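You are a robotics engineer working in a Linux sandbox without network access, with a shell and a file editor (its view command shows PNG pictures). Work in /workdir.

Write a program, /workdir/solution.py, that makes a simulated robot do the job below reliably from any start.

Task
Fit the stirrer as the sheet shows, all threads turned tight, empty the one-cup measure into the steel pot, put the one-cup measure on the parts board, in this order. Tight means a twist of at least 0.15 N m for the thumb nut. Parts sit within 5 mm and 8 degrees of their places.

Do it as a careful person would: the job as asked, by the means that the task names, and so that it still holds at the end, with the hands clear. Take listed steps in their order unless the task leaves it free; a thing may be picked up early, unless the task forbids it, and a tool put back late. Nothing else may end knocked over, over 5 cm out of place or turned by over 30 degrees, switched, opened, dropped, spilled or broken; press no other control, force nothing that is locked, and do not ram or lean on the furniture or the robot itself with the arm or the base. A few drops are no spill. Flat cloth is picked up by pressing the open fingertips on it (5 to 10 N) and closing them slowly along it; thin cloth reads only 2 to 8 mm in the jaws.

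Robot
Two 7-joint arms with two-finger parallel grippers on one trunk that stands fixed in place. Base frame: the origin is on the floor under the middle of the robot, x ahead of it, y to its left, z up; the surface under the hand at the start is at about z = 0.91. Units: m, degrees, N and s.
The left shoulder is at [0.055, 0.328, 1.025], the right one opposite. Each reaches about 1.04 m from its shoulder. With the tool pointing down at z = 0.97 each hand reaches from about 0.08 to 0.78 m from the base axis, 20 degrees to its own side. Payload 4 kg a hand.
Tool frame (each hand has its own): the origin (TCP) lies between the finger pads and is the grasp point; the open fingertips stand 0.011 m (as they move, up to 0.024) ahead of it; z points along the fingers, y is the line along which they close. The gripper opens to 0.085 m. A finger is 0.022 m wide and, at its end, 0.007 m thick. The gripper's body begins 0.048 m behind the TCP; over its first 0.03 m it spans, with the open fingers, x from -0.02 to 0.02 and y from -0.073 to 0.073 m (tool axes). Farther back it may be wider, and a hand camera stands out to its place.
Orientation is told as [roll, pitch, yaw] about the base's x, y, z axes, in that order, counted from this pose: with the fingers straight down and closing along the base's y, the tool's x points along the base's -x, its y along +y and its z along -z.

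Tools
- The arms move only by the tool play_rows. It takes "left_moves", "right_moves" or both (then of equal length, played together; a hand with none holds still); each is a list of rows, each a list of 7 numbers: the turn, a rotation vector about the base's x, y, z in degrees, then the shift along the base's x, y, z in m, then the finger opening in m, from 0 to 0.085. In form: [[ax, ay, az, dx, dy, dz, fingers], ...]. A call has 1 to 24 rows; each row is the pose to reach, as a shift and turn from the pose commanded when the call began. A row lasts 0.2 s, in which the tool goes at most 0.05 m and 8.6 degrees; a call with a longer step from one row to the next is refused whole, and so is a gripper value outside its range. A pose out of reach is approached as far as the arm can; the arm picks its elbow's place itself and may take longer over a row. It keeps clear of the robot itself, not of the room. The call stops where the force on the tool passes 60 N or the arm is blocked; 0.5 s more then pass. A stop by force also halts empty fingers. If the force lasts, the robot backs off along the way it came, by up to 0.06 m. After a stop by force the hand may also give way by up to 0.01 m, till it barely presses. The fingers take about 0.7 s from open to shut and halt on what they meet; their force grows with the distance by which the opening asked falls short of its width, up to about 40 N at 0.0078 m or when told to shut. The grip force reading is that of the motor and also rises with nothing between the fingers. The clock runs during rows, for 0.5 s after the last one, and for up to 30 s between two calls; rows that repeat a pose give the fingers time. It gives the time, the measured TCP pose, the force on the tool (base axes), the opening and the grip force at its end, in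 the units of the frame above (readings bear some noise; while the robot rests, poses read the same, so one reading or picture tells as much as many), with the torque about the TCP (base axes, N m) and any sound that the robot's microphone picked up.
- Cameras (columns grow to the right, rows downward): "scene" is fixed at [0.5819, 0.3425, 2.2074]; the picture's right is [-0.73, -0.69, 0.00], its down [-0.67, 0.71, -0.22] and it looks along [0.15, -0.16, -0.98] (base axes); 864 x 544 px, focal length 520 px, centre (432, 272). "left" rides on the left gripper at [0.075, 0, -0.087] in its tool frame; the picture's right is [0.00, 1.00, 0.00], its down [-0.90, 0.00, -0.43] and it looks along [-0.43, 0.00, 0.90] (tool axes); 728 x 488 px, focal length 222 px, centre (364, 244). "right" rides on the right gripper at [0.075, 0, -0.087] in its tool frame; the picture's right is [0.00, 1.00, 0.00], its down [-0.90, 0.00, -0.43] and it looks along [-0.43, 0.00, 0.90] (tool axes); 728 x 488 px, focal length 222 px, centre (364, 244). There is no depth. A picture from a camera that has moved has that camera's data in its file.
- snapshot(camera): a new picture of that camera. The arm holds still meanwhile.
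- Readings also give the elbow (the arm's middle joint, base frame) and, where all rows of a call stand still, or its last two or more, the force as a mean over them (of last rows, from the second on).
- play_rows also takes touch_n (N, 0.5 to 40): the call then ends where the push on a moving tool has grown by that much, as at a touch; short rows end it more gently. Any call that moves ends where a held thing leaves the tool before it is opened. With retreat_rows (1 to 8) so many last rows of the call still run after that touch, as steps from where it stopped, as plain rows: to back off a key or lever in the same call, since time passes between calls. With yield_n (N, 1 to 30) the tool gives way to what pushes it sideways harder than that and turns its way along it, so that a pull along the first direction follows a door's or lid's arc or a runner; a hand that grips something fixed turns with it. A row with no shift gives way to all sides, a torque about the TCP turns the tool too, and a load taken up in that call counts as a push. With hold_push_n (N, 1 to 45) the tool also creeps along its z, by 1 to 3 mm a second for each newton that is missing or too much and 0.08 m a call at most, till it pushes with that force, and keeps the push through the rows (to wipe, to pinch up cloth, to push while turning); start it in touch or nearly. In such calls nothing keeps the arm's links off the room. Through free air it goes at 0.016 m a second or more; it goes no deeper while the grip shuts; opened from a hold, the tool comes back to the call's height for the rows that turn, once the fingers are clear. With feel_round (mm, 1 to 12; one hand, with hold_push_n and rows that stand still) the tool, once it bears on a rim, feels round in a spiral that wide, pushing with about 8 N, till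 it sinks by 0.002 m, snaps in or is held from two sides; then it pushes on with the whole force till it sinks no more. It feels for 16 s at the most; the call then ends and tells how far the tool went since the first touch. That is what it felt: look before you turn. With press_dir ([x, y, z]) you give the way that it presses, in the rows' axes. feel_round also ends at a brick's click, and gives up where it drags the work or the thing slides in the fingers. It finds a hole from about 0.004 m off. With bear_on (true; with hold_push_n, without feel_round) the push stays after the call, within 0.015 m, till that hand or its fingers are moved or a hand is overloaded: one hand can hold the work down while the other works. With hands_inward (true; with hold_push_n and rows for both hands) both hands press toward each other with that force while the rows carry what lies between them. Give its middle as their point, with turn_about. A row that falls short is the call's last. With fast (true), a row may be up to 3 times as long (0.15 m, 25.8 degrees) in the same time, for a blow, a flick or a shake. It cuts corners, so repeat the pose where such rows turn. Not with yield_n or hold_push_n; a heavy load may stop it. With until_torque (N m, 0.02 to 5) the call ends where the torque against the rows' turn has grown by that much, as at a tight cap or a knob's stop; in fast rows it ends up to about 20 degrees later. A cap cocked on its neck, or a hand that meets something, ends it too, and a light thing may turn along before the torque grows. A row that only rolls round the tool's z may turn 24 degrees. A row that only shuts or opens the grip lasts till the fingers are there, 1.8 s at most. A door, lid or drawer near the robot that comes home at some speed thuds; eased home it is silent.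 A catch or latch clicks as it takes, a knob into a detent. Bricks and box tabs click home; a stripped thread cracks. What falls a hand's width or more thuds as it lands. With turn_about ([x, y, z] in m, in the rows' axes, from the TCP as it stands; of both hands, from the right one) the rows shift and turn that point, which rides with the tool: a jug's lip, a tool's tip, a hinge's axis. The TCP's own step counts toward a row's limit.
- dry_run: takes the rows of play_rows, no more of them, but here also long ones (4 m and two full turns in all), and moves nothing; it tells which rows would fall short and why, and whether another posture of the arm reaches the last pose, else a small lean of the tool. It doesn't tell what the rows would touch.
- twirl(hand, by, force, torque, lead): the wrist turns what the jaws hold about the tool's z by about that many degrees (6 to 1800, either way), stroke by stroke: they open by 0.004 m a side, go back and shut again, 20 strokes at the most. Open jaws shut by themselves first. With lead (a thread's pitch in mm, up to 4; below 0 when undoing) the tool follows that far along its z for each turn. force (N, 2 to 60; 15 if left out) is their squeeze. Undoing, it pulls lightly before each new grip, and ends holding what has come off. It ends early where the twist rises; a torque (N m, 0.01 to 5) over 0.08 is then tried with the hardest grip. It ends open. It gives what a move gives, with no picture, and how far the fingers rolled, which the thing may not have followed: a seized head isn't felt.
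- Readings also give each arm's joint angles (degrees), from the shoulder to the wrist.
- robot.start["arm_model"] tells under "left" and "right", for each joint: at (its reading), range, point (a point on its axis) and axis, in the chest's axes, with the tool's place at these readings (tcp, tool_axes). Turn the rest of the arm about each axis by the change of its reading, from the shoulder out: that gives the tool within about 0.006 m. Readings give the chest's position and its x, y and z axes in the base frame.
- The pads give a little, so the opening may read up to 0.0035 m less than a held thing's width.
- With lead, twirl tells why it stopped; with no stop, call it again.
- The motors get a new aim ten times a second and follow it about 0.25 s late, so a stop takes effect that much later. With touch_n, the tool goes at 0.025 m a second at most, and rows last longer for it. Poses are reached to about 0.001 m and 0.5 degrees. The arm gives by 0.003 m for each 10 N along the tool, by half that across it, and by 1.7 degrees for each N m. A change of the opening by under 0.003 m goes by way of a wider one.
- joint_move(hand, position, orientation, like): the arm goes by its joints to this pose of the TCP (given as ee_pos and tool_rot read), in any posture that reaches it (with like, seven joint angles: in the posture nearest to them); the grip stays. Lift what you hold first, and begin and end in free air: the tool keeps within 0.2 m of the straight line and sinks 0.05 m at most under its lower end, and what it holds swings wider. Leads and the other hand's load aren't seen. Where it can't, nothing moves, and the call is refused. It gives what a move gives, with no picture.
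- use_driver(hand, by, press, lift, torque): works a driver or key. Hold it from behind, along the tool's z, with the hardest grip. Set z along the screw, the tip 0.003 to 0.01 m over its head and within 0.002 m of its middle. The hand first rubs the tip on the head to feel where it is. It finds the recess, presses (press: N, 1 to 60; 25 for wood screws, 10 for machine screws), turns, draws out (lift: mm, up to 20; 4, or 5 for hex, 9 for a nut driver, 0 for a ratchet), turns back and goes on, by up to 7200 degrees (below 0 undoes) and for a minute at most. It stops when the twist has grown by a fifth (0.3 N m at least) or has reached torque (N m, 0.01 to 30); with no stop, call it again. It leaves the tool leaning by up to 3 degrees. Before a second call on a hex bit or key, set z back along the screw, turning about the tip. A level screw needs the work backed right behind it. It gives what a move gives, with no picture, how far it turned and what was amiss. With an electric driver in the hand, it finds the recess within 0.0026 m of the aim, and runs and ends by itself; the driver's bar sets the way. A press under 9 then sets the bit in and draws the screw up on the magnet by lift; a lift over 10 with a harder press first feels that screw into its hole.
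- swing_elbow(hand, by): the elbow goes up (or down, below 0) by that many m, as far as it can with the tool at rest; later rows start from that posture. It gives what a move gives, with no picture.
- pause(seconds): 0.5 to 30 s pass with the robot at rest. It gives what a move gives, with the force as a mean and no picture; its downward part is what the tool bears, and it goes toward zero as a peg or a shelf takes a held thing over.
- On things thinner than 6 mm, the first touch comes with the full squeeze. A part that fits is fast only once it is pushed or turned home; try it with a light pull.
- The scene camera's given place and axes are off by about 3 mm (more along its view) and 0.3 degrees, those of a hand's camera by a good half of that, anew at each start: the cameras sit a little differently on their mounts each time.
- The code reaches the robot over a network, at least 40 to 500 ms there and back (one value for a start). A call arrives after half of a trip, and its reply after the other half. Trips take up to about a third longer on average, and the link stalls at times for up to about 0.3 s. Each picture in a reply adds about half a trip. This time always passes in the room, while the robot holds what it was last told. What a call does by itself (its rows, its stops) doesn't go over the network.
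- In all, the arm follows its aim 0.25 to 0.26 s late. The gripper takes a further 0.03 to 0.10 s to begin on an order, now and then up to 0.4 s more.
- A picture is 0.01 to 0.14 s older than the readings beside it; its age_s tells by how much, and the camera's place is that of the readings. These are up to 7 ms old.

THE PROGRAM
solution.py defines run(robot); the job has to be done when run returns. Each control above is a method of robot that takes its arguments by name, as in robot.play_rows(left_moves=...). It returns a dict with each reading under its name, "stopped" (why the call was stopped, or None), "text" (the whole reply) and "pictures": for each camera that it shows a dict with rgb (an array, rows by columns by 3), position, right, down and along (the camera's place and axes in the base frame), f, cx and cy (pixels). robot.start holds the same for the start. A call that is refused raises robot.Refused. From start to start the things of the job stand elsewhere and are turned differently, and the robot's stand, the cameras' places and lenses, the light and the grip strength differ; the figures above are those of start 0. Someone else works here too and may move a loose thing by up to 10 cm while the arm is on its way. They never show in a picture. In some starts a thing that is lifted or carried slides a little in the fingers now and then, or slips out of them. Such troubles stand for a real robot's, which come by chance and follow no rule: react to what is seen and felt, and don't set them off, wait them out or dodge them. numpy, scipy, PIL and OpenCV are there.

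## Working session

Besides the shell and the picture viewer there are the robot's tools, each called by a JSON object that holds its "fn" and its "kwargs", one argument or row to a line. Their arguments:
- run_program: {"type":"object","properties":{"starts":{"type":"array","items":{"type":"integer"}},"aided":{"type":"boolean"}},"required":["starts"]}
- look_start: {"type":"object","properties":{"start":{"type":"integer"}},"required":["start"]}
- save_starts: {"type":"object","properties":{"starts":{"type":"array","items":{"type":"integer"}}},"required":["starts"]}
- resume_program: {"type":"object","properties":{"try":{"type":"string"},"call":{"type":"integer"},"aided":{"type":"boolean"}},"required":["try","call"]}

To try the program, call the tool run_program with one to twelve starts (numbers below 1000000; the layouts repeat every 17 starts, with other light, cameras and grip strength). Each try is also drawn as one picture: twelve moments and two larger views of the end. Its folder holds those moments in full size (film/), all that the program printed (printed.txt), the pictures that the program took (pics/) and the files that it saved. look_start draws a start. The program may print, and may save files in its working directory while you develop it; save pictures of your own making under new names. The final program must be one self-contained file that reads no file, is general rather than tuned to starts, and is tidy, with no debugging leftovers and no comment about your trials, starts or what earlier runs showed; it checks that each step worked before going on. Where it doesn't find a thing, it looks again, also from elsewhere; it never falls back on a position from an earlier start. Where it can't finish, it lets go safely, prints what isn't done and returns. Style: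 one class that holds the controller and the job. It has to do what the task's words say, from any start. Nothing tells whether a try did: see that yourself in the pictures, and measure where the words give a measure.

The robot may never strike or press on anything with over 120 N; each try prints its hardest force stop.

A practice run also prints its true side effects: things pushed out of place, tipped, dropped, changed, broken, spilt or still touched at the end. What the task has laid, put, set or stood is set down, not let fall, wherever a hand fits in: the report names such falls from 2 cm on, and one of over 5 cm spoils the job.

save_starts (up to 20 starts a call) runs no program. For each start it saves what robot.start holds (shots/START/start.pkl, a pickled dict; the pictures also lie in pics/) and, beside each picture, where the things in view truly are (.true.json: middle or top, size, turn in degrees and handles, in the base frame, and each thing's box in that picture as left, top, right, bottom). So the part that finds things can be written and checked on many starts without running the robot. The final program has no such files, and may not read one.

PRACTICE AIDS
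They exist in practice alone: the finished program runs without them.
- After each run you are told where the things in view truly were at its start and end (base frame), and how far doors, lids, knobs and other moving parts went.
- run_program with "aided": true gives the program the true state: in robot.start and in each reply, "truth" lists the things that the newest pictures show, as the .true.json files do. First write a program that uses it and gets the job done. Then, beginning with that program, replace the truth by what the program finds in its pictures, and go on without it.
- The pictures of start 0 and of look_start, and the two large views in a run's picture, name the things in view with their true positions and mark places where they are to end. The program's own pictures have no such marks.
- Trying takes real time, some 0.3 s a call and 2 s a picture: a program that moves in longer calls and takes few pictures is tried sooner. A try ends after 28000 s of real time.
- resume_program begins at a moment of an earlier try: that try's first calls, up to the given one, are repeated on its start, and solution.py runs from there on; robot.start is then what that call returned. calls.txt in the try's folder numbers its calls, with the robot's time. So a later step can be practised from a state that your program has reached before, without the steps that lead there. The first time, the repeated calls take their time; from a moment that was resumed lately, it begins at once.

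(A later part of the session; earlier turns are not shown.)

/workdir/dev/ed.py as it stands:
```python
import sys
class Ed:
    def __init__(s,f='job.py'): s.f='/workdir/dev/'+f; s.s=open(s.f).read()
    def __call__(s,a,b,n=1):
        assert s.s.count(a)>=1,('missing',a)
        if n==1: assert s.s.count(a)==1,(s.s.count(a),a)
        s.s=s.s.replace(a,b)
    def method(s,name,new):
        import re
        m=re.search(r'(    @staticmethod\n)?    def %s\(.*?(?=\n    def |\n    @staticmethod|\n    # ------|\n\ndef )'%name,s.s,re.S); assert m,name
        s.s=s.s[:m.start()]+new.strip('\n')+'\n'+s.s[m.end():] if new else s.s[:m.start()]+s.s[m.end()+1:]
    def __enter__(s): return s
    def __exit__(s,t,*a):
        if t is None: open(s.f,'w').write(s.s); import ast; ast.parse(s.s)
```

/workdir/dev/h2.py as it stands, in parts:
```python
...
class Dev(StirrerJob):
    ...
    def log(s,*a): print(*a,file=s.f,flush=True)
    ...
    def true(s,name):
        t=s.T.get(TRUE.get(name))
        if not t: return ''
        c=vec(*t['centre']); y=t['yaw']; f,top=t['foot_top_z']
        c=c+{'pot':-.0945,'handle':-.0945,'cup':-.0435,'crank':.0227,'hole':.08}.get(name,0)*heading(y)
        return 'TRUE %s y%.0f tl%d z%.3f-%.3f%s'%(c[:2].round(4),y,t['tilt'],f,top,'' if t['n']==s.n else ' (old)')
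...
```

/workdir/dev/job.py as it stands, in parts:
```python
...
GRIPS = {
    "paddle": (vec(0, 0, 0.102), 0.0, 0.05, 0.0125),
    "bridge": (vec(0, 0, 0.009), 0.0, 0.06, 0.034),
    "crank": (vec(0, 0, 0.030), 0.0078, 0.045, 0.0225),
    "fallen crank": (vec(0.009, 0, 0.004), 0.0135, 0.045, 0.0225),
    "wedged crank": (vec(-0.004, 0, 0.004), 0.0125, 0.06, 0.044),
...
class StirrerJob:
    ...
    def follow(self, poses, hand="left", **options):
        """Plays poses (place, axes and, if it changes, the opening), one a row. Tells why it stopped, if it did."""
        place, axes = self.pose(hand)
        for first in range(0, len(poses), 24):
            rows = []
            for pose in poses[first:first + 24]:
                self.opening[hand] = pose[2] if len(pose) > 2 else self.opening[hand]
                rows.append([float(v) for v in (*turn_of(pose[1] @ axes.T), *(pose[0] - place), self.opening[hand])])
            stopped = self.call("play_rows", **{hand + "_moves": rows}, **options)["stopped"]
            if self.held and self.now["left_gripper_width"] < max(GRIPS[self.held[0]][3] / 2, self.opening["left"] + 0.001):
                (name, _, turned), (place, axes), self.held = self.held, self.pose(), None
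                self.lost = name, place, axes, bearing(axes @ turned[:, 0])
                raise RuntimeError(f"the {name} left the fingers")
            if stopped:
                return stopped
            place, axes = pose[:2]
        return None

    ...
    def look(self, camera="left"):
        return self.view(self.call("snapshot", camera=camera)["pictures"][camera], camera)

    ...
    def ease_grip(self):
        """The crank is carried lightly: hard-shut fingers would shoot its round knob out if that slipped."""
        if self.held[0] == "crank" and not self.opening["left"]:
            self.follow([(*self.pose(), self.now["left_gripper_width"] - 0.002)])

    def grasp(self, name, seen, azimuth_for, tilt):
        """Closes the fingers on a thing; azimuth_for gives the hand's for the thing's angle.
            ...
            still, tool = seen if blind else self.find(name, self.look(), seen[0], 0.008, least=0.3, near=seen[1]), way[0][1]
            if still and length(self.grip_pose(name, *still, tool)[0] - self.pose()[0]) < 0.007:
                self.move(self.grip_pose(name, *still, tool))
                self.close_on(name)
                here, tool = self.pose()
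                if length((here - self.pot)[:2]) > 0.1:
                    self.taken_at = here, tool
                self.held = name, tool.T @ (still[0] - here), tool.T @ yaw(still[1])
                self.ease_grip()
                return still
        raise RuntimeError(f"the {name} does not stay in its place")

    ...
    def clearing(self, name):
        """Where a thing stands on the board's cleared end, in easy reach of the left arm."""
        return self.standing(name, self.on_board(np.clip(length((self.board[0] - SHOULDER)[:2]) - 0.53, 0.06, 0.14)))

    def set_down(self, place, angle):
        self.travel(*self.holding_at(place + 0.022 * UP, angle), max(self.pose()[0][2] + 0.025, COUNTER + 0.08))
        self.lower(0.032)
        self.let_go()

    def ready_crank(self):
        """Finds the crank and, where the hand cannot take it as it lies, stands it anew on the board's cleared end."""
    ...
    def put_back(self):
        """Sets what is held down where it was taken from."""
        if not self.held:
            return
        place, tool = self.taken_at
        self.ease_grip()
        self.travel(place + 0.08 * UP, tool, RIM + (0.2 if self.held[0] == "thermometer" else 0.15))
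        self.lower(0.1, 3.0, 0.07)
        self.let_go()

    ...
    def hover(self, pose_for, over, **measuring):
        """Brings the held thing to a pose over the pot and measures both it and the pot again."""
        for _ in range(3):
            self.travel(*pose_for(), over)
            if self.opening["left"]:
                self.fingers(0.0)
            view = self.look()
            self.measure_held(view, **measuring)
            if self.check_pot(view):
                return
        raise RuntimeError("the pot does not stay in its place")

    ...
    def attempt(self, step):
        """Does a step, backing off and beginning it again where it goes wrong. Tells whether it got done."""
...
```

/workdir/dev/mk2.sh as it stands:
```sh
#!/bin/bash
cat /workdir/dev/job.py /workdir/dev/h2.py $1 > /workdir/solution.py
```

{"fn": "run_program", "kwargs": {
  "starts": [273,264,241,246],
  "aided": true
}}

```text
start 273: the program ran to its end; ended at 156 s after 74 calls; force stops 0; side effects: none; picture: runs/060_start273/film.png
truly, at the start (base frame, m): stirring paddle middle [0.522, 0.064, 0.992], turned -45.0 degrees; stirrer bridge middle [0.593, -0.133, 0.934], turned -90.0 degrees; crank arm middle [0.471, -0.075, 0.94], turned -82.0 degrees; milk thermometer middle [0.495, -0.228, 0.98], turned -90.0 degrees; thumb nut middle [0.488, -0.157, 0.926], turned -90.0 degrees; one-cup measure middle [0.497, 0.315, 0.936], turned -14.0 degrees; steel pot middle [0.811, 0.166, 1.0], turned -64.0 degrees; parts board top [0.523, -0.061, 0.918], turned -90.0 degrees; parts board middle [0.523, -0.061, 0.939], turned -90.0 degrees; kitchen scale tare button middle [0.674, 0.48, 0.929], slid to -0.0 (shut 0.0, open 0.002); top left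 drawer unit drawer middle [0.622, 0.322, 0.779], slid to 0.0 (shut 0.0, open 0.475); glass measuring jug middle [0.757, -0.223, 0.968], turned -78.0 degrees
truly, at the end (base frame, m): stirrer bridge middle [0.769, 0.251, 1.046], turned 28.0 degrees; crank arm middle [0.782, 0.226, 1.08], turned -63.0 degrees; milk thermometer middle [0.495, -0.228, 0.98], turned -90.0 degrees; thumb nut middle [0.488, -0.157, 0.926], turned -90.0 degrees; one-cup measure middle [0.497, 0.315, 0.936], turned -14.0 degrees; steel pot middle [0.811, 0.166, 1.0], turned -64.0 degrees; open sugar bag middle [0.955, 0.12, 0.979], turned -82.0 degrees; short whisk middle [0.87, 0.028, 0.937], turned 2.0 degrees; short wooden spoon middle [0.76, 0.412, 0.918], turned 0.0 degrees; milk bottle cap middle [0.849, -0.098, 1.158], turned -90.0 degrees; glass milk bottle middle [0.849, -0.098, 1.036], turned -90.0 degrees; dial middle [0.945, 0.45, 0.958], turned to 0.0 degrees (shut 0.0, open 355.0); purple dye cap middle [1.102, 0.207, 0.979], turned -80.0 degrees; kitchen timer middle [0.945, 0.45, 0.927], turned -90.0 degrees; kitchen scale tare button middle [0.674, 0.48, 0.929], slid to -0.0 (shut 0.0, open 0.002); pink dye cap middle [1.11, 0.254, 0.979], turned -80.0 degrees
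truly, parts that move: kitchen scale tare button slides from 0 (shut) to 2 (open) mm: -0 at the start, -0 to -0 on the way, -0 at the end; top left drawer unit drawer slides from 0 (shut) to 475 (open) mm: 0 at the start, 0 to 0 on the way, 0 at the end; dial turns from 0 (shut) to 355 (open) degrees: 0 at the start, 0 to 0 on the way, 0 at the end
OK

start 264: the program ran to its end; ended at 157 s after 76 calls; force stops 0; side effects: none; picture: runs/060_start264/film.png
truly, at the start (base frame, m): stirring paddle middle [0.465, 0.077, 0.992], turned -42.0 degrees; stirrer bridge middle [0.545, -0.116, 0.934], turned -87.0 degrees; crank arm middle [0.421, -0.064, 0.94], turned -79.0 degrees; milk thermometer middle [0.451, -0.216, 0.98], turned -87.0 degrees; thumb nut middle [0.441, -0.145, 0.926], turned -87.0 degrees; one-cup measure middle [0.481, 0.32, 0.936], turned -128.0 degrees; steel pot middle [0.761, 0.166, 1.0], turned -64.0 degrees; parts board top [0.472, -0.048, 0.918], turned -87.0 degrees; kitchen scale tare button middle [0.624, 0.48, 0.929], slid to -0.0 (shut 0.0, open 0.002); parts board middle [0.472, -0.048, 0.939], turned -87.0 degrees; glass measuring jug middle [0.707, -0.223, 0.968], turned -78.0 degrees; top left drawer unit drawer middle [0.572, 0.322, 0.779], slid to 0.0 (shut 0.0, open 0.475); black pot trivet middle [0.72, 0.25, 0.919], turned -90.0 degrees; short wooden spoon middle [0.71, 0.412, 0.918], turned 0.0 degrees; kitchen scale middle [0.71, 0.535, 0.919], turned -90.0 degrees
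truly, at the end (base frame, m): stirring paddle middle [0.718, 0.252, 1.007], turned -62.0 degrees; stirrer bridge middle [0.718, 0.252, 1.046], turned 27.0 degrees; crank arm middle [0.73, 0.227, 1.08], turned -62.0 degrees; milk thermometer middle [0.451, -0.216, 0.98], turned -87.0 degrees; thumb nut middle [0.441, -0.145, 0.926], turned -87.0 degrees; one-cup measure middle [0.481, 0.32, 0.936], turned -128.0 degrees; steel pot middle [0.761, 0.166, 1.0], turned -64.0 degrees; parts board top [0.472, -0.048, 0.918], turned -87.0 degrees; open sugar bag middle [0.905, 0.12, 0.979], turned -82.0 degrees; short whisk middle [0.82, 0.028, 0.937], turned 2.0 degrees; short wooden spoon middle [0.71, 0.412, 0.918], turned 0.0 degrees; milk bottle cap middle [0.799, -0.098, 1.158], turned -90.0 degrees; orange bottle cap middle [0.743, -0.627, 1.085], turned 178.0 degrees; glass milk bottle middle [0.799, -0.098, 1.036], turned -90.0 degrees; dial middle [0.895, 0.45, 0.958], turned to 0.0 degrees (shut 0.0, open 355.0); purple dye cap middle [1.052, 0.207, 0.979], turned -80.0 degrees
truly, parts that move: kitchen scale tare button slides from 0 (shut) to 2 (open) mm: -0 at the start, -0 to -0 on the way, -0 at the end; top left drawer unit drawer slides from 0 (shut) to 475 (open) mm: 0 at the start, 0 to 0 on the way, 0 at the end; dial turns from 0 (shut) to 355 (open) degrees: 0 at the start, 0 to 0 on the way, 0 at the end
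OK

start 241: the program ran to its end; ended at 327 s after 137 calls; force stops 0; side effects: none; picture: runs/060_start241/film.png
truly, at the start (base frame, m): stirring paddle middle [0.512, -0.023, 0.992], turned -43.0 degrees; stirrer bridge middle [0.588, -0.218, 0.934], turned -88.0 degrees; crank arm middle [0.465, -0.163, 0.94], turned -80.0 degrees; milk thermometer middle [0.492, -0.315, 0.98], turned -88.0 degrees; thumb nut middle [0.484, -0.244, 0.926], turned -88.0 degrees; one-cup measure middle [0.497, 0.212, 0.936], turned 174.0 degrees; steel pot middle [0.811, 0.066, 1.0], turned -64.0 degrees; parts board top [0.516, -0.148, 0.918], turned -88.0 degrees; parts board middle [0.516, -0.148, 0.939], turned -88.0 degrees; kitchen scale tare button middle [0.674, 0.38, 0.929], slid to -0.0 (shut 0.0, open 0.002); cooker oven dial middle [0.39, 0.63, 0.833], turned to 0.0 degrees (shut 0.0, open 260.0); glass measuring jug middle [0.757, -0.323, 0.968], turned -78.0 degrees; top left drawer unit drawer middle [0.622, 0.222, 0.779], slid to 0.0 (shut 0.0, open 0.475); kitchen scale middle [0.76, 0.435, 0.919], turned -90.0 degrees
truly, at the end (base frame, m): stirrer bridge middle [0.771, 0.15, 1.046], turned 27.0 degrees; crank arm middle [0.785, 0.125, 1.08], turned -62.0 degrees; milk thermometer middle [0.492, -0.315, 0.98], turned -88.0 degrees; thumb nut middle [0.484, -0.244, 0.926], turned -88.0 degrees; one-cup measure middle [0.497, 0.212, 0.936], turned 174.0 degrees; steel pot middle [0.811, 0.066, 1.0], turned -64.0 degrees; parts board top [0.516, -0.148, 0.918], turned -88.0 degrees; open sugar bag middle [0.955, 0.02, 0.979], turned -82.0 degrees; short whisk middle [0.87, -0.072, 0.937], turned 2.0 degrees; short wooden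 spoon middle [0.76, 0.312, 0.918], turned 0.0 degrees; milk bottle cap middle [0.849, -0.198, 1.158], turned -90.0 degrees; glass milk bottle middle [0.849, -0.198, 1.036], turned -90.0 degrees; dial middle [0.945, 0.35, 0.958], turned to 0.0 degrees (shut 0.0, open 355.0); purple dye cap middle [1.102, 0.107, 0.979], turned -80.0 degrees; kitchen timer middle [0.945, 0.35, 0.927], turned -90.0 degrees; pink dye cap middle [1.11, 0.154, 0.979], turned -80.0 degrees
truly, parts that move: kitchen scale tare button slides from 0 (shut) to 2 (open) mm: -0 at the start, -0 to -0 on the way, -0 at the end; cooker oven dial turns from 0 (shut) to 260 (open) degrees: 0 at the start, 0 to 0 on the way, 0 at the end; top left drawer unit drawer slides from 0 (shut) to 475 (open) mm: 0 at the start, 0 to 0 on the way, 0 at the end; dial turns from 0 (shut) to 355 (open) degrees: 0 at the start, 0 to 0 on the way, 0 at the end
Trouble: the crank left the fingers.
OK

start 246: the program ran to its end; ended at 167 s after 78 calls; force stops 0; side effects: none; picture: runs/060_start246/film.png
truly, at the start (base frame, m): stirring paddle middle [0.452, -0.109, 0.992], turned -44.0 degrees; stirrer bridge middle [0.525, -0.305, 0.934], turned -89.0 degrees; crank arm middle [0.403, -0.248, 0.94], turned -81.0 degrees; milk thermometer middle [0.428, -0.401, 0.98], turned -89.0 degrees; thumb nut middle [0.421, -0.329, 0.926], turned -89.0 degrees; one-cup measure middle [0.469, 0.145, 0.936], turned 15.0 degrees; steel pot middle [0.761, 0.016, 1.0], turned -64.0 degrees; parts board top [0.454, -0.234, 0.918], turned -89.0 degrees; parts board middle [0.454, -0.234, 0.939], turned -89.0 degrees; kitchen scale tare button middle [0.624, 0.33, 0.929], slid to -0.0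 (shut 0.0, open 0.002); glass measuring jug middle [0.707, -0.373, 0.968], turned -78.0 degrees; cooker oven dial middle [0.34, 0.58, 0.833], turned to 0.0 degrees (shut 0.0, open 260.0); kitchen scale middle [0.71, 0.385, 0.919], turned -90.0 degrees; short wooden spoon middle [0.71, 0.262, 0.918], turned 0.0 degrees; top left drawer unit drawer middle [0.572, 0.172, 0.779], slid to 0.0 (shut 0.0, open 0.475); milk bottle cap middle [0.799, -0.248, 1.158], turned -90.0 degrees
truly, at the end (base frame, m): stirring paddle middle [0.721, 0.1, 1.007], turned -63.0 degrees; stirrer bridge middle [0.721, 0.099, 1.046], turned 27.0 degrees; crank arm middle [0.734, 0.075, 1.08], turned -63.0 degrees; milk thermometer middle [0.428, -0.401, 0.98], turned -89.0 degrees; thumb nut middle [0.421, -0.329, 0.926], turned -89.0 degrees; one-cup measure middle [0.469, 0.145, 0.936], turned 15.0 degrees; steel pot middle [0.761, 0.016, 1.0], turned -64.0 degrees; parts board top [0.454, -0.234, 0.918], turned -89.0 degrees; open sugar bag middle [0.905, -0.03, 0.979], turned -82.0 degrees; short whisk middle [0.82, -0.122, 0.937], turned 2.0 degrees; short wooden spoon middle [0.71, 0.262, 0.918], turned 0.0 degrees; milk bottle cap middle [0.799, -0.248, 1.158], turned -90.0 degrees; glass milk bottle middle [0.799, -0.248, 1.036], turned -90.0 degrees; dial middle [0.895, 0.3, 0.958], turned to 0.0 degrees (shut 0.0, open 355.0); purple dye cap middle [1.052, 0.057, 0.979], turned -80.0 degrees; kitchen timer middle [0.895, 0.3, 0.927], turned -90.0 degrees
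truly, parts that move: kitchen scale tare button slides from 0 (shut) to 2 (open) mm: -0 at the start, -0 to -0 on the way, -0 at the end; cooker oven dial turns from 0 (shut) to 260 (open) degrees: 0 at the start, 0 to 0 on the way, 0 at the end; top left drawer unit drawer slides from 0 (shut) to 475 (open) mm: 0 at the start, 0 to 0 on the way, 0 at the end; dial turns from 0 (shut) to 355 (open) degrees: 0 at the start, 0 to 0 on the way, 0 at the end
OK
```

```bash
cd /workdir/runs; f() { sed 's/the commanded.*//; s/F \[.*T [-0-9.]*//' | cut -c1-150; }; for d in 060_start273 060_start264 060_start246; do echo == $d; grep -A6 "ease_grip" $d/log.txt | grep -v PIC | f; done; echo; grep -B5 "left the fingers" 060_start241/log.txt | f; grep -A25 "crank left the fingers" 060_start241/log.txt | grep "> .*crank" | head -1| grep -o "TRUE.*"
```

```text
== 060_start273
 #64 ease_grip<grasp<pick<fit_crank  t137 [ 0.4684 -0.0977  0.9623] az8.1 tl39.9  w 0.0235 g 8.7
 #65 move<rise<pick<fit_crank  t138 [ 0.4684 -0.0982  0.9925] az8.0 tl39.9  w 0.0235 g 8.4
 #66 move<travel<hover<fit_crank  t144 [0.7141 0.1407 1.1563] az22.1 tl40.0  w 0.0235 g 9.2
 #67 move<travel<hover<fit_crank  t146 [0.7856 0.2093 1.1523] az26.3 tl40.0  w 0.0235 g 8.5
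 #68 fingers<hover<fit_crank  t147 [0.7851 0.2087 1.1526] az26.3 tl40.0  w 0.0232 g 34.7
   > held crank [0.7894 0.2104 1.1166] y-62.7 tl1.7 sc0.00 sh1.00 TRUE [0.7907 0.211 ] y-62 tl2 z1.106-1.153
== 060_start264
 #65 ease_grip<grasp<pick<fit_crank  t136 [ 0.419  -0.0866  0.9619] az10.6 tl39.8  w 0.0236 g 9.6
 #66 move<rise<pick<fit_crank  t138 [ 0.4187 -0.0873  0.9928] az10.6 tl39.8  w 0.0236 g 9.8
 #67 move<travel<hover<fit_crank  t143 [0.6637 0.1434 1.157 ] az23.4 tl39.9  w 0.0236 g 10.0
 #68 move<travel<hover<fit_crank  t145 [0.7345 0.2089 1.1521] az27.4 tl39.7  w 0.0236 g 9.9
 #69 fingers<hover<fit_crank  t146 [0.7345 0.2089 1.152 ] az27.4 tl39.7  w 0.0225 g 37.9
   > held crank [0.7396 0.2106 1.1159] y-62.4 tl2.2 sc0.00 sh0.82 TRUE [0.7397 0.212 ] y-62 tl0 z1.108-1.152
== 060_start246
 #64 ease_grip<grasp<pick<fit_crank  t139 [ 0.4007 -0.2703  0.961 ] az8.6 tl49.8  w 0.0235 g 4.8
 #65 move<rise<pick<fit_crank  t141 [ 0.4008 -0.2709  0.9914] az8.6 tl49.8  w 0.0235 g 5.2
 #66 move<travel<hover<fit_crank  t146 [ 0.6499 -0.0286  1.1555] az23.2 tl50.0  w 0.0235 g 5.5
 #67 move<travel<hover<fit_crank  t149 [0.7385 0.058  1.1518] az28.2 tl50.0  w 0.0235 g 5.3
 #68 fingers<hover<fit_crank  t150 [0.7385 0.0581 1.1513] az28.5 tl50.0  w 0.0235 g 20.4
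   > held crank [0.7435 0.0608 1.1162] y-61.2 tl1.5 sc0.00 sh0.65 TRUE [0.744  0.0611] y-61 tl0 z1.108-1.152

 #64 move<grasp<pick<fit_crank  t159 [ 0.4619 -0.1853  0.9615] az9.5 tl47.9  w 0.0451 g 0.0
 #65 fingers<close_on<grasp<pick  t160 [ 0.4619 -0.1854  0.9615] az9.5 tl47.9  w 0.0221 g 43.2
 #66 ease_grip<grasp<pick<fit_crank  t162 [ 0.4619 -0.1854  0.9614] az9.5 tl48.0  w 0.0237 g 9.9
 #67 move<rise<pick<fit_crank  t164 [ 0.4619 -0.1852  0.9917] az9.5 tl47.9  w 0.0237 g 10.2
 #68 move<travel<hover<fit_crank  t169 [ 0.6014 -0.0592  1.1578] az16.8 tl48.3  w 0.02 g 0.0 heard: thud stopped in row 20 the held thing left the too
!! fit_crank RuntimeError('the crank left the fingers')
TRUE [ 0.6846 -0.0767] y-91 tl87 z0.907-0.938
```

```bash
cd /workdir/dev; python - <<'E'
from ed import *
with Ed() as rep:
    rep('''        """The crank is carried lightly: hard-shut fingers would shoot its round knob out if that slipped."""
        if self.held[0] == "crank" and not self.opening["left"]:''','''        """Small round things are carried lightly: hard-shut fingers could shoot them out if they slipped."""
        if self.held[0] in ("crank", "nut") and not self.opening["left"]:''')
E
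cat > x9.py <<'E'

_fd=Dev.feed
def feed(s,*a):
    if not s.retries and s.pot[1]>0.175: raise RuntimeError('test put back')
    _fd(s,*a)
Dev.feed=feed
def run(robot):
    s=Dev(robot)
    for n in ('prepare','fit_paddle','fit_bridge','fit_crank','start_nut'):
        if not s.attempt(getattr(s,n)): return
    s.look(); s.log('== END',s.true('nut')); print('OK')
E
./mk2.sh x9.py
```

```text
(no output)
```

{"fn": "run_program", "kwargs": {
  "starts": [249,273,225,246],
  "aided": true
}}

```text
start 249: the program ran to its end; ended at 194 s after 104 calls; force stops 0; side effects: none; picture: runs/061_start249/film.png
truly, at the start (base frame, m): stirring paddle middle [0.524, 0.161, 0.992], turned -43.0 degrees; stirrer bridge middle [0.6, -0.034, 0.934], turned -88.0 degrees; crank arm middle [0.476, 0.022, 0.94], turned -80.0 degrees; milk thermometer middle [0.504, -0.131, 0.98], turned -88.0 degrees; thumb nut middle [0.495, -0.06, 0.926], turned -88.0 degrees; one-cup measure middle [0.524, 0.437, 0.936], turned 112.0 degrees; steel pot middle [0.811, 0.216, 1.0], turned -64.0 degrees; parts board top [0.528, 0.036, 0.918], turned -88.0 degrees; parts board middle [0.528, 0.036, 0.939], turned -88.0 degrees; top left drawer unit drawer middle [0.622, 0.372, 0.779], slid to 0.0 (shut 0.0, open 0.475); glass measuring jug middle [0.757, -0.173, 0.968], turned -78.0 degrees; black pot trivet middle [0.77, 0.3, 0.919], turned -90.0 degrees
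truly, at the end (base frame, m): stirring paddle middle [0.77, 0.301, 1.007], turned -61.0 degrees; stirrer bridge middle [0.77, 0.3, 1.046], turned 28.0 degrees; crank arm middle [0.816, 0.309, 0.955], turned -151.0 degrees; milk thermometer middle [0.504, -0.131, 0.98], turned -88.0 degrees; thumb nut middle [0.495, -0.06, 0.926], turned -88.0 degrees; one-cup measure middle [0.524, 0.437, 0.936], turned 112.0 degrees; steel pot middle [0.811, 0.216, 1.0], turned -64.0 degrees; parts board top [0.528, 0.036, 0.918], turned -88.0 degrees; parts board middle [0.528, 0.036, 0.939], turned -88.0 degrees; lid middle [0.753, -0.835, 1.141], turned -152.0 degrees; orange bottle cap middle [0.793, -0.577, 1.085], turned 178.0 degrees; cream carton middle [0.753, -0.835, 1.026], turned -152.0 degrees; small milk bottle middle [0.793, -0.577, 1.0], turned 178.0 degrees; milk bottle cap middle [0.849, -0.048, 1.158], turned -90.0 degrees; orange bottle cap middle [0.84, -0.516, 1.085], turned -128.0 degrees
truly, parts that move: top left drawer unit drawer slides from 0 (shut) to 475 (open) mm: 0 at the start, 0 to 0 on the way, 0 at the end; dial turns from 0 (shut) to 355 (open) degrees: 0 at the start, 0 to 0 on the way, 0 at the end; kitchen scale tare button slides from 0 (shut) to 2 (open) mm: -0 at the start, -0 to -0 on the way, -0 at the end
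Trouble: test put back.
Trouble: the crank left the fingers.
Trouble: the fallen crank is not to be seen.
Trouble: the fallen crank is not to be seen.

start 273: the program ran to its end; ended at 384 s after 187 calls; force stops 0; side effects: none; picture: runs/061_start273/film.png
truly, at the start (base frame, m): stirring paddle middle [0.522, 0.064, 0.992], turned -45.0 degrees; stirrer bridge middle [0.593, -0.133, 0.934], turned -90.0 degrees; crank arm middle [0.471, -0.075, 0.94], turned -82.0 degrees; milk thermometer middle [0.495, -0.228, 0.98], turned -90.0 degrees; thumb nut middle [0.488, -0.157, 0.926], turned -90.0 degrees; one-cup measure middle [0.497, 0.315, 0.936], turned -14.0 degrees; steel pot middle [0.811, 0.166, 1.0], turned -64.0 degrees; parts board top [0.523, -0.061, 0.918], turned -90.0 degrees; parts board middle [0.523, -0.061, 0.939], turned -90.0 degrees; kitchen scale tare button middle [0.674, 0.48, 0.929], slid to -0.0 (shut 0.0, open 0.002); top left drawer unit drawer middle [0.622, 0.322, 0.779], slid to 0.0 (shut 0.0, open 0.475); glass measuring jug middle [0.757, -0.223, 0.968], turned -78.0 degrees
truly, at the end (base frame, m): stirrer bridge middle [0.771, 0.252, 1.046], turned 28.0 degrees; crank arm middle [0.783, 0.227, 1.08], turned -63.0 degrees; milk thermometer middle [0.495, -0.228, 0.98], turned -90.0 degrees; thumb nut middle [0.771, 0.252, 1.085], turned -97.0 degrees; one-cup measure middle [0.497, 0.315, 0.936], turned -14.0 degrees; steel pot middle [0.811, 0.166, 1.0], turned -64.0 degrees; parts board top [0.523, -0.061, 0.918], turned -90.0 degrees; short wooden spoon middle [0.76, 0.412, 0.918], turned 0.0 degrees; open sugar bag middle [0.955, 0.12, 0.979], turned -82.0 degrees; short whisk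 middle [0.87, 0.028, 0.937], turned 2.0 degrees; dial middle [0.945, 0.45, 0.958], turned to 0.0 degrees (shut 0.0, open 355.0); kitchen scale tare button middle [0.674, 0.48, 0.929], slid to -0.0 (shut 0.0, open 0.002); kitchen timer middle [0.945, 0.45, 0.927], turned -90.0 degrees; milk bottle cap middle [0.849, -0.098, 1.158], turned -90.0 degrees; kitchen scale middle [0.76, 0.535, 0.919], turned -90.0 degrees; purple dye cap middle [1.102, 0.207, 0.979], turned -80.0 degrees
truly, parts that move: kitchen scale tare button slides from 0 (shut) to 2 (open) mm: -0 at the start, -0 to -0 on the way, -0 at the end; top left drawer unit drawer slides from 0 (shut) to 475 (open) mm: 0 at the start, 0 to 0 on the way, 0 at the end; dial turns from 0 (shut) to 355 (open) degrees: 0 at the start, 0 to 0 on the way, 0 at the end
Trouble: test put back.
Trouble: test put back.
Trouble: the nut has slid in the fingers.
OK

start 225: the program ran to its end; ended at 203 s after 106 calls; force stops 0; side effects: none; picture: runs/061_start225/film.png
truly, at the start (base frame, m): stirring paddle middle [0.412, 0.014, 0.992], turned -42.0 degrees; stirrer bridge middle [0.494, -0.179, 0.934], turned -87.0 degrees; crank arm middle [0.369, -0.128, 0.94], turned -79.0 degrees; milk thermometer middle [0.401, -0.279, 0.98], turned -87.0 degrees; thumb nut middle [0.391, -0.208, 0.926], turned -87.0 degrees; one-cup measure middle [0.396, 0.307, 0.936], turned 159.0 degrees; steel pot middle [0.711, 0.116, 1.0], turned -64.0 degrees; parts board top [0.42, -0.111, 0.918], turned -87.0 degrees; kitchen scale tare button middle [0.574, 0.43, 0.929], slid to -0.0 (shut 0.0, open 0.002); parts board middle [0.42, -0.111, 0.939], turned -87.0 degrees; glass measuring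 jug middle [0.657, -0.273, 0.968], turned -78.0 degrees; short wooden spoon middle [0.66, 0.362, 0.918], turned 0.0 degrees; kitchen scale middle [0.66, 0.485, 0.919], turned -90.0 degrees; black pot trivet middle [0.67, 0.2, 0.919], turned -90.0 degrees; top left drawer unit drawer middle [0.522, 0.272, 0.779], slid to 0.0 (shut 0.0, open 0.475); milk bottle cap middle [0.749, -0.148, 1.158], turned -90.0 degrees
truly, at the end (base frame, m): stirring paddle middle [0.667, 0.204, 1.007], turned -53.0 degrees; stirrer bridge middle [0.667, 0.204, 1.046], turned 27.0 degrees; crank arm middle [0.711, 0.201, 0.95], turned 174.0 degrees; milk thermometer middle [0.401, -0.279, 0.98], turned -87.0 degrees; thumb nut middle [0.391, -0.208, 0.926], turned -87.0 degrees; one-cup measure middle [0.396, 0.307, 0.936], turned 159.0 degrees; steel pot middle [0.711, 0.116, 1.0], turned -64.0 degrees; parts board top [0.42, -0.111, 0.918], turned -87.0 degrees; orange bottle cap middle [0.693, -0.677, 1.085], turned 178.0 degrees; orange bottle cap middle [0.74, -0.616, 1.085], turned -128.0 degrees; small milk bottle middle [0.693, -0.677, 1.0], turned 178.0 degrees; parts board middle [0.42, -0.111, 0.939], turned -87.0 degrees; small milk bottle middle [0.74, -0.616, 1.0], turned -128.0 degrees; lid middle [0.653, -0.935, 1.141], turned -152.0 degrees; milk bottle cap middle [0.749, -0.148, 1.158], turned -90.0 degrees; cream carton middle [0.653, -0.935, 1.026], turned -152.0 degrees
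truly, parts that move: kitchen scale tare button slides from 0 (shut) to 2 (open) mm: -0 at the start, -0 to -0 on the way, -0 at the end; top left drawer unit drawer slides from 0 (shut) to 475 (open) mm: 0 at the start, 0 to 0 on the way, 0 at the end; dial turns from 0 (shut) to 355 (open) degrees: 0 at the start, 0 to 0 on the way, 0 at the end
Trouble: test put back.
Trouble: the crank left the fingers.
Trouble: the fallen crank is not to be seen.
Trouble: the fallen crank is not to be seen.

start 246: the program ran to its end; ended at 223 s after 108 calls; force stops 0; side effects: none; picture: runs/061_start246/film.png
truly, at the start (base frame, m): stirring paddle middle [0.452, -0.109, 0.992], turned -44.0 degrees; stirrer bridge middle [0.525, -0.305, 0.934], turned -89.0 degrees; crank arm middle [0.403, -0.248, 0.94], turned -81.0 degrees; milk thermometer middle [0.428, -0.401, 0.98], turned -89.0 degrees; thumb nut middle [0.421, -0.329, 0.926], turned -89.0 degrees; one-cup measure middle [0.469, 0.145, 0.936], turned 15.0 degrees; steel pot middle [0.761, 0.016, 1.0], turned -64.0 degrees; parts board top [0.454, -0.234, 0.918], turned -89.0 degrees; parts board middle [0.454, -0.234, 0.939], turned -89.0 degrees; kitchen scale tare button middle [0.624, 0.33, 0.929], slid to -0.0 (shut 0.0, open 0.002); glass measuring jug middle [0.707, -0.373, 0.968], turned -78.0 degrees; cooker oven dial middle [0.34, 0.58, 0.833], turned to 0.0 degrees (shut 0.0, open 260.0); kitchen scale middle [0.71, 0.385, 0.919], turned -90.0 degrees; short wooden spoon middle [0.71, 0.262, 0.918], turned 0.0 degrees; top left drawer unit drawer middle [0.572, 0.172, 0.779], slid to 0.0 (shut 0.0, open 0.475); milk bottle cap middle [0.799, -0.248, 1.158], turned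 -90.0 degrees
truly, at the end (base frame, m): stirrer bridge middle [0.722, 0.1, 1.046], turned 28.0 degrees; crank arm middle [0.735, 0.076, 1.08], turned -63.0 degrees; milk thermometer middle [0.428, -0.401, 0.98], turned -89.0 degrees; thumb nut middle [0.723, 0.101, 1.085], turned -72.0 degrees; one-cup measure middle [0.469, 0.145, 0.936], turned 15.0 degrees; steel pot middle [0.761, 0.016, 1.0], turned -64.0 degrees; parts board top [0.454, -0.234, 0.918], turned -89.0 degrees; short wooden spoon middle [0.71, 0.262, 0.918], turned 0.0 degrees; open sugar bag middle [0.905, -0.03, 0.979], turned -82.0 degrees; short whisk middle [0.82, -0.122, 0.937], turned 2.0 degrees; dial middle [0.895, 0.3, 0.958], turned to 0.0 degrees (shut 0.0, open 355.0); kitchen scale tare button middle [0.624, 0.33, 0.929], slid to -0.0 (shut 0.0, open 0.002); kitchen timer middle [0.895, 0.3, 0.927], turned -90.0 degrees; milk bottle cap middle [0.799, -0.248, 1.158], turned -90.0 degrees; orange bottle cap middle [0.743, -0.777, 1.085], turned 178.0 degrees; kitchen scale middle [0.71, 0.385, 0.919], turned -90.0 degrees
truly, parts that move: kitchen scale tare button slides from 0 (shut) to 2 (open) mm: -0 at the start, -0 to -0 on the way, -0 at the end; cooker oven dial turns from 0 (shut) to 260 (open) degrees: 0 at the start, 0 to 0 on the way, 0 at the end; top left drawer unit drawer slides from 0 (shut) to 475 (open) mm: 0 at the start, 0 to 0 on the way, 0 at the end; dial turns from 0 (shut) to 355 (open) degrees: 0 at the start, 0 to 0 on the way, 0 at the end
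OK
```

```bash
cd /workdir/runs; f() { sed 's/the commanded.*//; s/F \[.*T [-0-9.]*//' | cut -c1-150; }; for d in 061_start249 061_start225; do echo == $d; grep -A9 -m1 "test put back" $d/log.txt | grep "^ #" | f; done; for d in 061_start273 061_start246; do echo == $d; grep "ease_grip.*nut\|fingers<hover<start_nut\|held nut\|ease_grip<put_back" $d/log.txt | f; done
```

```text
== 061_start249
 #67 move<rise<back_off  t142 [0.7857 0.2567 1.1924] az23.9 tl40.3  w 0.0238 g 25.4
 #68 ease_grip<put_back<retake  t143 [0.7856 0.2567 1.1927] az23.9 tl40.3  w 0.022 g 0.0 heard: thud
 #69 fingers<back_off  t144 [0.7856 0.2567 1.1926] az23.9 tl40.3  w 0.0371 g 0.0
 #70 move<rise<back_off  t146 [0.7783 0.2576 1.2328] az23.9 tl40.3  w 0.0365 g 0.1
 #71 move<travel<look_into_pot<retake  t149 [0.7704 0.301  1.1559] az-1.9 tl39.8  w 0.0857 g 0.1
 #72 PIC left
== 061_start225
 #69 move<rise<back_off  t146 [0.691  0.1632 1.1924] az34.0 tl40.3  w 0.0236 g 23.0
 #70 ease_grip<put_back<retake  t147 [0.691  0.1633 1.1924] az34.1 tl40.3  w 0.0213 g 0.1 heard: thud, thud
 #71 fingers<back_off  t148 [0.691  0.1633 1.1923] az34.0 tl40.3  w 0.0368 g 0.1
 #72 move<rise<back_off  t150 [0.6915 0.1626 1.232 ] az34.1 tl40.3  w 0.0368 g 0.0
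 #73 move<travel<look_into_pot<retake  t154 [0.6696 0.2011 1.1566] az-11.8 tl39.7  w 0.0854 g 0.2
 #74 PIC left
== 061_start273
 #73 ease_grip<put_back<retake  t158 [0.7863 0.2103 1.1909] az26.8 tl40.2  w 0.0235 g 8.2
 #116 ease_grip<grasp<pick<start_nut  t241 [ 0.4854 -0.1504  0.9475] az-69.8 tl40.2  w 0.0251 g 7.0
 #120 fingers<hover<start_nut  t252 [0.7419 0.2935 1.1546] az29.7 tl40.3  w 0.0251 g 36.2
   > held nut [0.7473 0.2971 1.1411] y99.5 tl0.1 sc0.00 sh1.00 TRUE [0.748 0.297] y13 tl4 z1.122-1.141
 #124 ease_grip<put_back<retake  t256 [0.7651 0.2489 1.1842] az29.9 tl40.0  w 0.0251 g 6.1
 #144 ease_grip<grasp<pick<start_nut  t298 [ 0.4844 -0.1522  0.9473] az-50.0 tl39.8  w 0.0259 g 6.3
 #148 fingers<hover<start_nut  t309 [0.742  0.2943 1.1551] az29.8 tl40.0  w 0.0259 g 36.1
   > held nut [0.7455 0.2969 1.1419] y79.8 tl0.4 sc0.00 sh0.73 TRUE [0.746 0.297] y-5 tl3 z1.125-1.142
 #151 ease_grip<put_back<retake  t312 [0.7412 0.2944 1.1942] az29.8 tl40.0  w 0.0259 g 6.9
 #171 ease_grip<grasp<pick<start_nut  t355 [ 0.482  -0.152   0.9471] az-29.5 tl40.2  w 0.0257 g 6.6
 #175 fingers<hover<start_nut  t366 [0.7422 0.2935 1.1534] az30.0 tl40.2  w 0.0257 g 35.8
   > held nut [0.7474 0.2969 1.1402] y59.5 tl0.1 sc0.00 sh0.85 TRUE [0.748 0.297] y-25 tl0 z1.124-1.140
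== 061_start246
 #89 ease_grip<grasp<pick<start_nut  t187 [ 0.4192 -0.3229  0.9472] az-70.3 tl40.0  w 0.0253 g 4.3
 #93 fingers<hover<start_nut  t199 [0.6941 0.1432 1.1547] az17.2 tl40.1  w 0.0253 g 20.4
   > held nut [0.701  0.1453 1.1414] y87.5 tl0.3 sc0.00 sh0.84 TRUE [0.701 0.145] y-1 tl0 z1.126-1.142
```

```bash
cd /workdir/dev; python - <<'E'
from ed import *
with Ed() as rep:
    rep.method('ease_grip','')
    rep('''        place, tool = self.taken_at
        self.ease_grip()
''','''        place, tool = self.taken_at
''')
    rep('''                self.ease_grip()
''','''                if name == "crank":  # carried lightly: hard-shut fingers could shoot its round knob out if that slipped
                    self.follow([(here, tool, self.now["left_gripper_width"] - 0.002)])
''')
    rep('''            if self.held and self.now["left_gripper_width"] < max(GRIPS[self.held[0]][3] / 2, self.opening["left"] + 0.001):''',
        '''            if self.held and (self.now["left_gripper_width"] < GRIPS[self.held[0]][3] / 2 or self.now["left_finger_force"] < 1.5):''')
    rep('''        """Brings the held thing to a pose over the pot and measures both it and the pot again."""''',
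        '''        """Brings the held thing to a pose over the pot, grips it hard and measures both it and the pot again."""''')
E
diff job_058.py job.py; grep -h "fingers<close_on\|rise<pick\|travel<hover" /workdir/runs/06[01]_*/log.txt | grep -o " g [0-9.]*" | awk '{print int($2/5)*5}' | sort -n | uniq -c | tr '\n' ';'
cat > x9.py <<'E'

_fd=Dev.feed
def feed(s,*a):
    if not s.retries and s.pot[1]>0.175: raise RuntimeError('test put back')
    _fd(s,*a)
Dev.feed=feed
def run(robot):
    s=Dev(robot)
    for n in ('prepare','fit_paddle','fit_bridge'):
        if not s.attempt(getattr(s,n)): return
    if s.pot[1]<0.175:
        s.grasp('crank',s.ready_crank(),lambda a:a+40,20); s.set_down(s.clearing('crank'),-10)
    s.attempt(s.fit_crank)
    s.look(); s.log('== END',s.true('crank')); print('OK')
E
./mk2.sh x9.py
```

```text
197c197
<             if self.held and self.now["left_gripper_width"] < GRIPS[self.held[0]][3] / 2:
---
>             if self.held and (self.now["left_gripper_width"] < GRIPS[self.held[0]][3] / 2 or self.now["left_finger_force"] < 1.5):
563a564,565
>                 if name == "crank":  # carried lightly: hard-shut fingers could shoot its round knob out if that slipped
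>                     self.follow([(here, tool, self.now["left_gripper_width"] - 0.002)])
736c738
<         """Brings the held thing to a pose over the pot and measures both it and the pot again."""
---
>         """Brings the held thing to a pose over the pot, grips it hard and measures both it and the pot again."""
738a741,742
>             if self.opening["left"]:
>                 self.fingers(0.0)
     10 0;     28 5;      3 10;     19 20;     17 25;     22 35;     22 40;
```

{"fn": "run_program", "kwargs": {
  "starts": [249,225,246],
  "aided": true
}}

```text
start 249: the program ran to its end; ended at 211 s after 103 calls; force stops 0; side effects: none; picture: runs/062_start249/film.png
truly, at the start (base frame, m): stirring paddle middle [0.524, 0.161, 0.992], turned -43.0 degrees; stirrer bridge middle [0.6, -0.034, 0.934], turned -88.0 degrees; crank arm middle [0.476, 0.022, 0.94], turned -80.0 degrees; milk thermometer middle [0.504, -0.131, 0.98], turned -88.0 degrees; thumb nut middle [0.495, -0.06, 0.926], turned -88.0 degrees; one-cup measure middle [0.524, 0.437, 0.936], turned 112.0 degrees; steel pot middle [0.811, 0.216, 1.0], turned -64.0 degrees; parts board top [0.528, 0.036, 0.918], turned -88.0 degrees; parts board middle [0.528, 0.036, 0.939], turned -88.0 degrees; top left drawer unit drawer middle [0.622, 0.372, 0.779], slid to 0.0 (shut 0.0, open 0.475); glass measuring jug middle [0.757, -0.173, 0.968], turned -78.0 degrees; black pot trivet middle [0.77, 0.3, 0.919], turned -90.0 degrees
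truly, at the end (base frame, m): stirrer bridge middle [0.77, 0.299, 1.046], turned 28.0 degrees; crank arm middle [0.783, 0.275, 1.08], turned -62.0 degrees; milk thermometer middle [0.504, -0.131, 0.98], turned -88.0 degrees; thumb nut middle [0.495, -0.06, 0.926], turned -88.0 degrees; one-cup measure middle [0.524, 0.437, 0.936], turned 112.0 degrees; steel pot middle [0.811, 0.216, 1.0], turned -64.0 degrees; parts board top [0.528, 0.036, 0.918], turned -88.0 degrees; open sugar bag middle [0.955, 0.17, 0.979], turned -82.0 degrees; short whisk middle [0.87, 0.078, 0.937], turned 2.0 degrees; short wooden spoon middle [0.76, 0.462, 0.918], turned 0.0 degrees; milk bottle cap middle [0.849, -0.048, 1.158], turned -90.0 degrees; glass milk bottle middle [0.849, -0.048, 1.036], turned -90.0 degrees; dial middle [0.945, 0.5, 0.958], turned to 0.0 degrees (shut 0.0, open 355.0); purple dye cap middle [1.102, 0.257, 0.979], turned -80.0 degrees; kitchen timer middle [0.945, 0.5, 0.927], turned -90.0 degrees; kitchen scale tare button middle [0.674, 0.53, 0.929], slid to -0.0 (shut 0.0, open 0.002)
truly, parts that move: top left drawer unit drawer slides from 0 (shut) to 475 (open) mm: 0 at the start, 0 to 0 on the way, 0 at the end; dial turns from 0 (shut) to 355 (open) degrees: 0 at the start, 0 to 0 on the way, 0 at the end; kitchen scale tare button slides from 0 (shut) to 2 (open) mm: -0 at the start, -0 to -0 on the way, -0 at the end
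Trouble: test put back.
OK

start 225: the program ran to its end; ended at 220 s after 118 calls; force stops 0; side effects: stir crank on the floor; picture: runs/062_start225/film.png
truly, at the start (base frame, m): stirring paddle middle [0.412, 0.014, 0.992], turned -42.0 degrees; stirrer bridge middle [0.494, -0.179, 0.934], turned -87.0 degrees; crank arm middle [0.369, -0.128, 0.94], turned -79.0 degrees; milk thermometer middle [0.401, -0.279, 0.98], turned -87.0 degrees; thumb nut middle [0.391, -0.208, 0.926], turned -87.0 degrees; one-cup measure middle [0.396, 0.307, 0.936], turned 159.0 degrees; steel pot middle [0.711, 0.116, 1.0], turned -64.0 degrees; parts board top [0.42, -0.111, 0.918], turned -87.0 degrees; kitchen scale tare button middle [0.574, 0.43, 0.929], slid to -0.0 (shut 0.0, open 0.002); parts board middle [0.42, -0.111, 0.939], turned -87.0 degrees; glass measuring jug middle [0.657, -0.273, 0.968], turned -78.0 degrees; short wooden spoon middle [0.66, 0.362, 0.918], turned 0.0 degrees; kitchen scale middle [0.66, 0.485, 0.919], turned -90.0 degrees; black pot trivet middle [0.67, 0.2, 0.919], turned -90.0 degrees; top left drawer unit drawer middle [0.522, 0.272, 0.779], slid to 0.0 (shut 0.0, open 0.475); milk bottle cap middle [0.749, -0.148, 1.158], turned -90.0 degrees
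truly, at the end (base frame, m): stirring paddle middle [0.67, 0.201, 1.007], turned -57.0 degrees; stirrer bridge middle [0.67, 0.2, 1.046], turned 27.0 degrees; crank arm middle [0.027, -1.343, 0.012], turned 0.0 degrees; milk thermometer middle [0.401, -0.279, 0.98], turned -87.0 degrees; thumb nut middle [0.391, -0.208, 0.926], turned -87.0 degrees; one-cup measure middle [0.396, 0.307, 0.936], turned 159.0 degrees; steel pot middle [0.711, 0.116, 1.0], turned -64.0 degrees; parts board top [0.42, -0.111, 0.918], turned -87.0 degrees; orange bottle cap middle [0.693, -0.677, 1.085], turned 178.0 degrees; orange bottle cap middle [0.74, -0.616, 1.085], turned -128.0 degrees; small milk bottle middle [0.693, -0.677, 1.0], turned 178.0 degrees; parts board middle [0.42, -0.111, 0.939], turned -87.0 degrees; small milk bottle middle [0.74, -0.616, 1.0], turned -128.0 degrees; lid middle [0.653, -0.935, 1.141], turned -152.0 degrees; milk bottle cap middle [0.749, -0.148, 1.158], turned -90.0 degrees; cream carton middle [0.653, -0.935, 1.026], turned -152.0 degrees
truly, parts that move: kitchen scale tare button slides from 0 (shut) to 2 (open) mm: -0 at the start, -0 to -0 on the way, -0 at the end; top left drawer unit drawer slides from 0 (shut) to 475 (open) mm: 0 at the start, 0 to 0 on the way, 0 at the end; dial turns from 0 (shut) to 355 (open) degrees: 0 at the start, 0 to 0 on the way, 0 at the end
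Trouble: the crank left the fingers.
Trouble: the fallen crank is not to be seen.
Trouble: the fallen crank is not to be seen.
Trouble: the fallen crank is not to be seen.
OK

start 246: the program ran to its end; ended at 224 s after 104 calls; force stops 0; side effects: none; picture: runs/062_start246/film.png
truly, at the start (base frame, m): stirring paddle middle [0.452, -0.109, 0.992], turned -44.0 degrees; stirrer bridge middle [0.525, -0.305, 0.934], turned -89.0 degrees; crank arm middle [0.403, -0.248, 0.94], turned -81.0 degrees; milk thermometer middle [0.428, -0.401, 0.98], turned -89.0 degrees; thumb nut middle [0.421, -0.329, 0.926], turned -89.0 degrees; one-cup measure middle [0.469, 0.145, 0.936], turned 15.0 degrees; steel pot middle [0.761, 0.016, 1.0], turned -64.0 degrees; parts board top [0.454, -0.234, 0.918], turned -89.0 degrees; parts board middle [0.454, -0.234, 0.939], turned -89.0 degrees; kitchen scale tare button middle [0.624, 0.33, 0.929], slid to -0.0 (shut 0.0, open 0.002); glass measuring jug middle [0.707, -0.373, 0.968], turned -78.0 degrees; cooker oven dial middle [0.34, 0.58, 0.833], turned to 0.0 degrees (shut 0.0, open 260.0); kitchen scale middle [0.71, 0.385, 0.919], turned -90.0 degrees; short wooden spoon middle [0.71, 0.262, 0.918], turned 0.0 degrees; top left drawer unit drawer middle [0.572, 0.172, 0.779], slid to 0.0 (shut 0.0, open 0.475); milk bottle cap middle [0.799, -0.248, 1.158], turned -90.0 degrees
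truly, at the end (base frame, m): stirring paddle middle [0.722, 0.101, 1.007], turned -63.0 degrees; stirrer bridge middle [0.722, 0.1, 1.046], turned 27.0 degrees; crank arm middle [0.734, 0.076, 1.08], turned -63.0 degrees; milk thermometer middle [0.428, -0.401, 0.98], turned -89.0 degrees; thumb nut middle [0.421, -0.329, 0.926], turned -89.0 degrees; one-cup measure middle [0.469, 0.145, 0.936], turned 15.0 degrees; steel pot middle [0.761, 0.016, 1.0], turned -64.0 degrees; parts board top [0.454, -0.234, 0.918], turned -89.0 degrees; open sugar bag middle [0.905, -0.03, 0.979], turned -82.0 degrees; short whisk middle [0.82, -0.122, 0.937], turned 2.0 degrees; short wooden spoon middle [0.71, 0.262, 0.918], turned 0.0 degrees; milk bottle cap middle [0.799, -0.248, 1.158], turned -90.0 degrees; glass milk bottle middle [0.799, -0.248, 1.036], turned -90.0 degrees; dial middle [0.895, 0.3, 0.958], turned to 0.0 degrees (shut 0.0, open 355.0); purple dye cap middle [1.052, 0.057, 0.979], turned -80.0 degrees; kitchen timer middle [0.895, 0.3, 0.927], turned -90.0 degrees
truly, parts that move: kitchen scale tare button slides from 0 (shut) to 2 (open) mm: -0 at the start, -0 to -0 on the way, -0 at the end; cooker oven dial turns from 0 (shut) to 260 (open) degrees: 0 at the start, 0 to 0 on the way, 0 at the end; top left drawer unit drawer slides from 0 (shut) to 475 (open) mm: 0 at the start, 0 to 0 on the way, 0 at the end; dial turns from 0 (shut) to 355 (open) degrees: 0 at the start, 0 to 0 on the way, 0 at the end
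OK
```

```bash
cd /workdir/runs; f() { sed 's/the commanded.*//; s/F \[.*T [-0-9.]*//' | cut -c1-170; }; grep -B6 -A1 "left the fingers" 062_start225/log.txt | f; grep -h "fingers<close_on\|rise<pick\|travel<hover" 06[01]_*/log.txt | grep " g [0-4]\.[0-9]" | f | cut -c1-120 | awk '{print $2,$(NF-3),$(NF-2),$(NF-1),$NF}' | sort | uniq | head -12
```

```text
   > crank [ 0.3726 -0.1496  0.926 ] y-78.3 tl0.0 sc0.63 sh1.00 TRUE [ 0.3733 -0.1503] y-79 tl0 z0.918-0.962
 #63 move<grasp<pick<fit_crank  t132 [ 0.367  -0.1513  0.9618] az11.5 tl40.0  w 0.0452 g 0.1
 #64 fingers<close_on<grasp<pick  t133 [ 0.367  -0.1513  0.962 ] az11.5 tl40.0  w 0.0238 g 25.6
 #65 grasp<pick<fit_crank  t135 [ 0.3679 -0.151   0.9621] az11.4 tl40.0  w 0.0238 g 3.1
 #66 move<rise<pick<fit_crank  t136 [ 0.3678 -0.1509  0.9929] az11.4 tl40.0  w 0.0238 g 2.6
 #67 move<travel<hover<fit_crank  t141 [ 0.4898 -0.0302  1.1566] az19.6 tl40.2  w 0.0217 g 0.1 heard: thud, thud, thud stopped in row 19 the held thing left the tool; 
!! fit_crank RuntimeError('the crank left the fingers')
   truth:
move<rise<pick<fit_crank w 0.0236 g 3.5
move<rise<pick<fit_crank w 0.0238 g 3.0
move<rise<pick<start_nut w 0.0253 g 4.3
move<travel<hover<fit_crank thud stopped in row
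move<travel<hover<fit_crank w 0.0236 g 3.8
move<travel<hover<fit_crank w 0.0238 g 2.7
move<travel<hover<fit_crank w 0.0238 g 3.1
move<travel<hover<start_nut w 0.0253 g 4.2
move<travel<hover<start_nut w 0.0253 g 4.3
```

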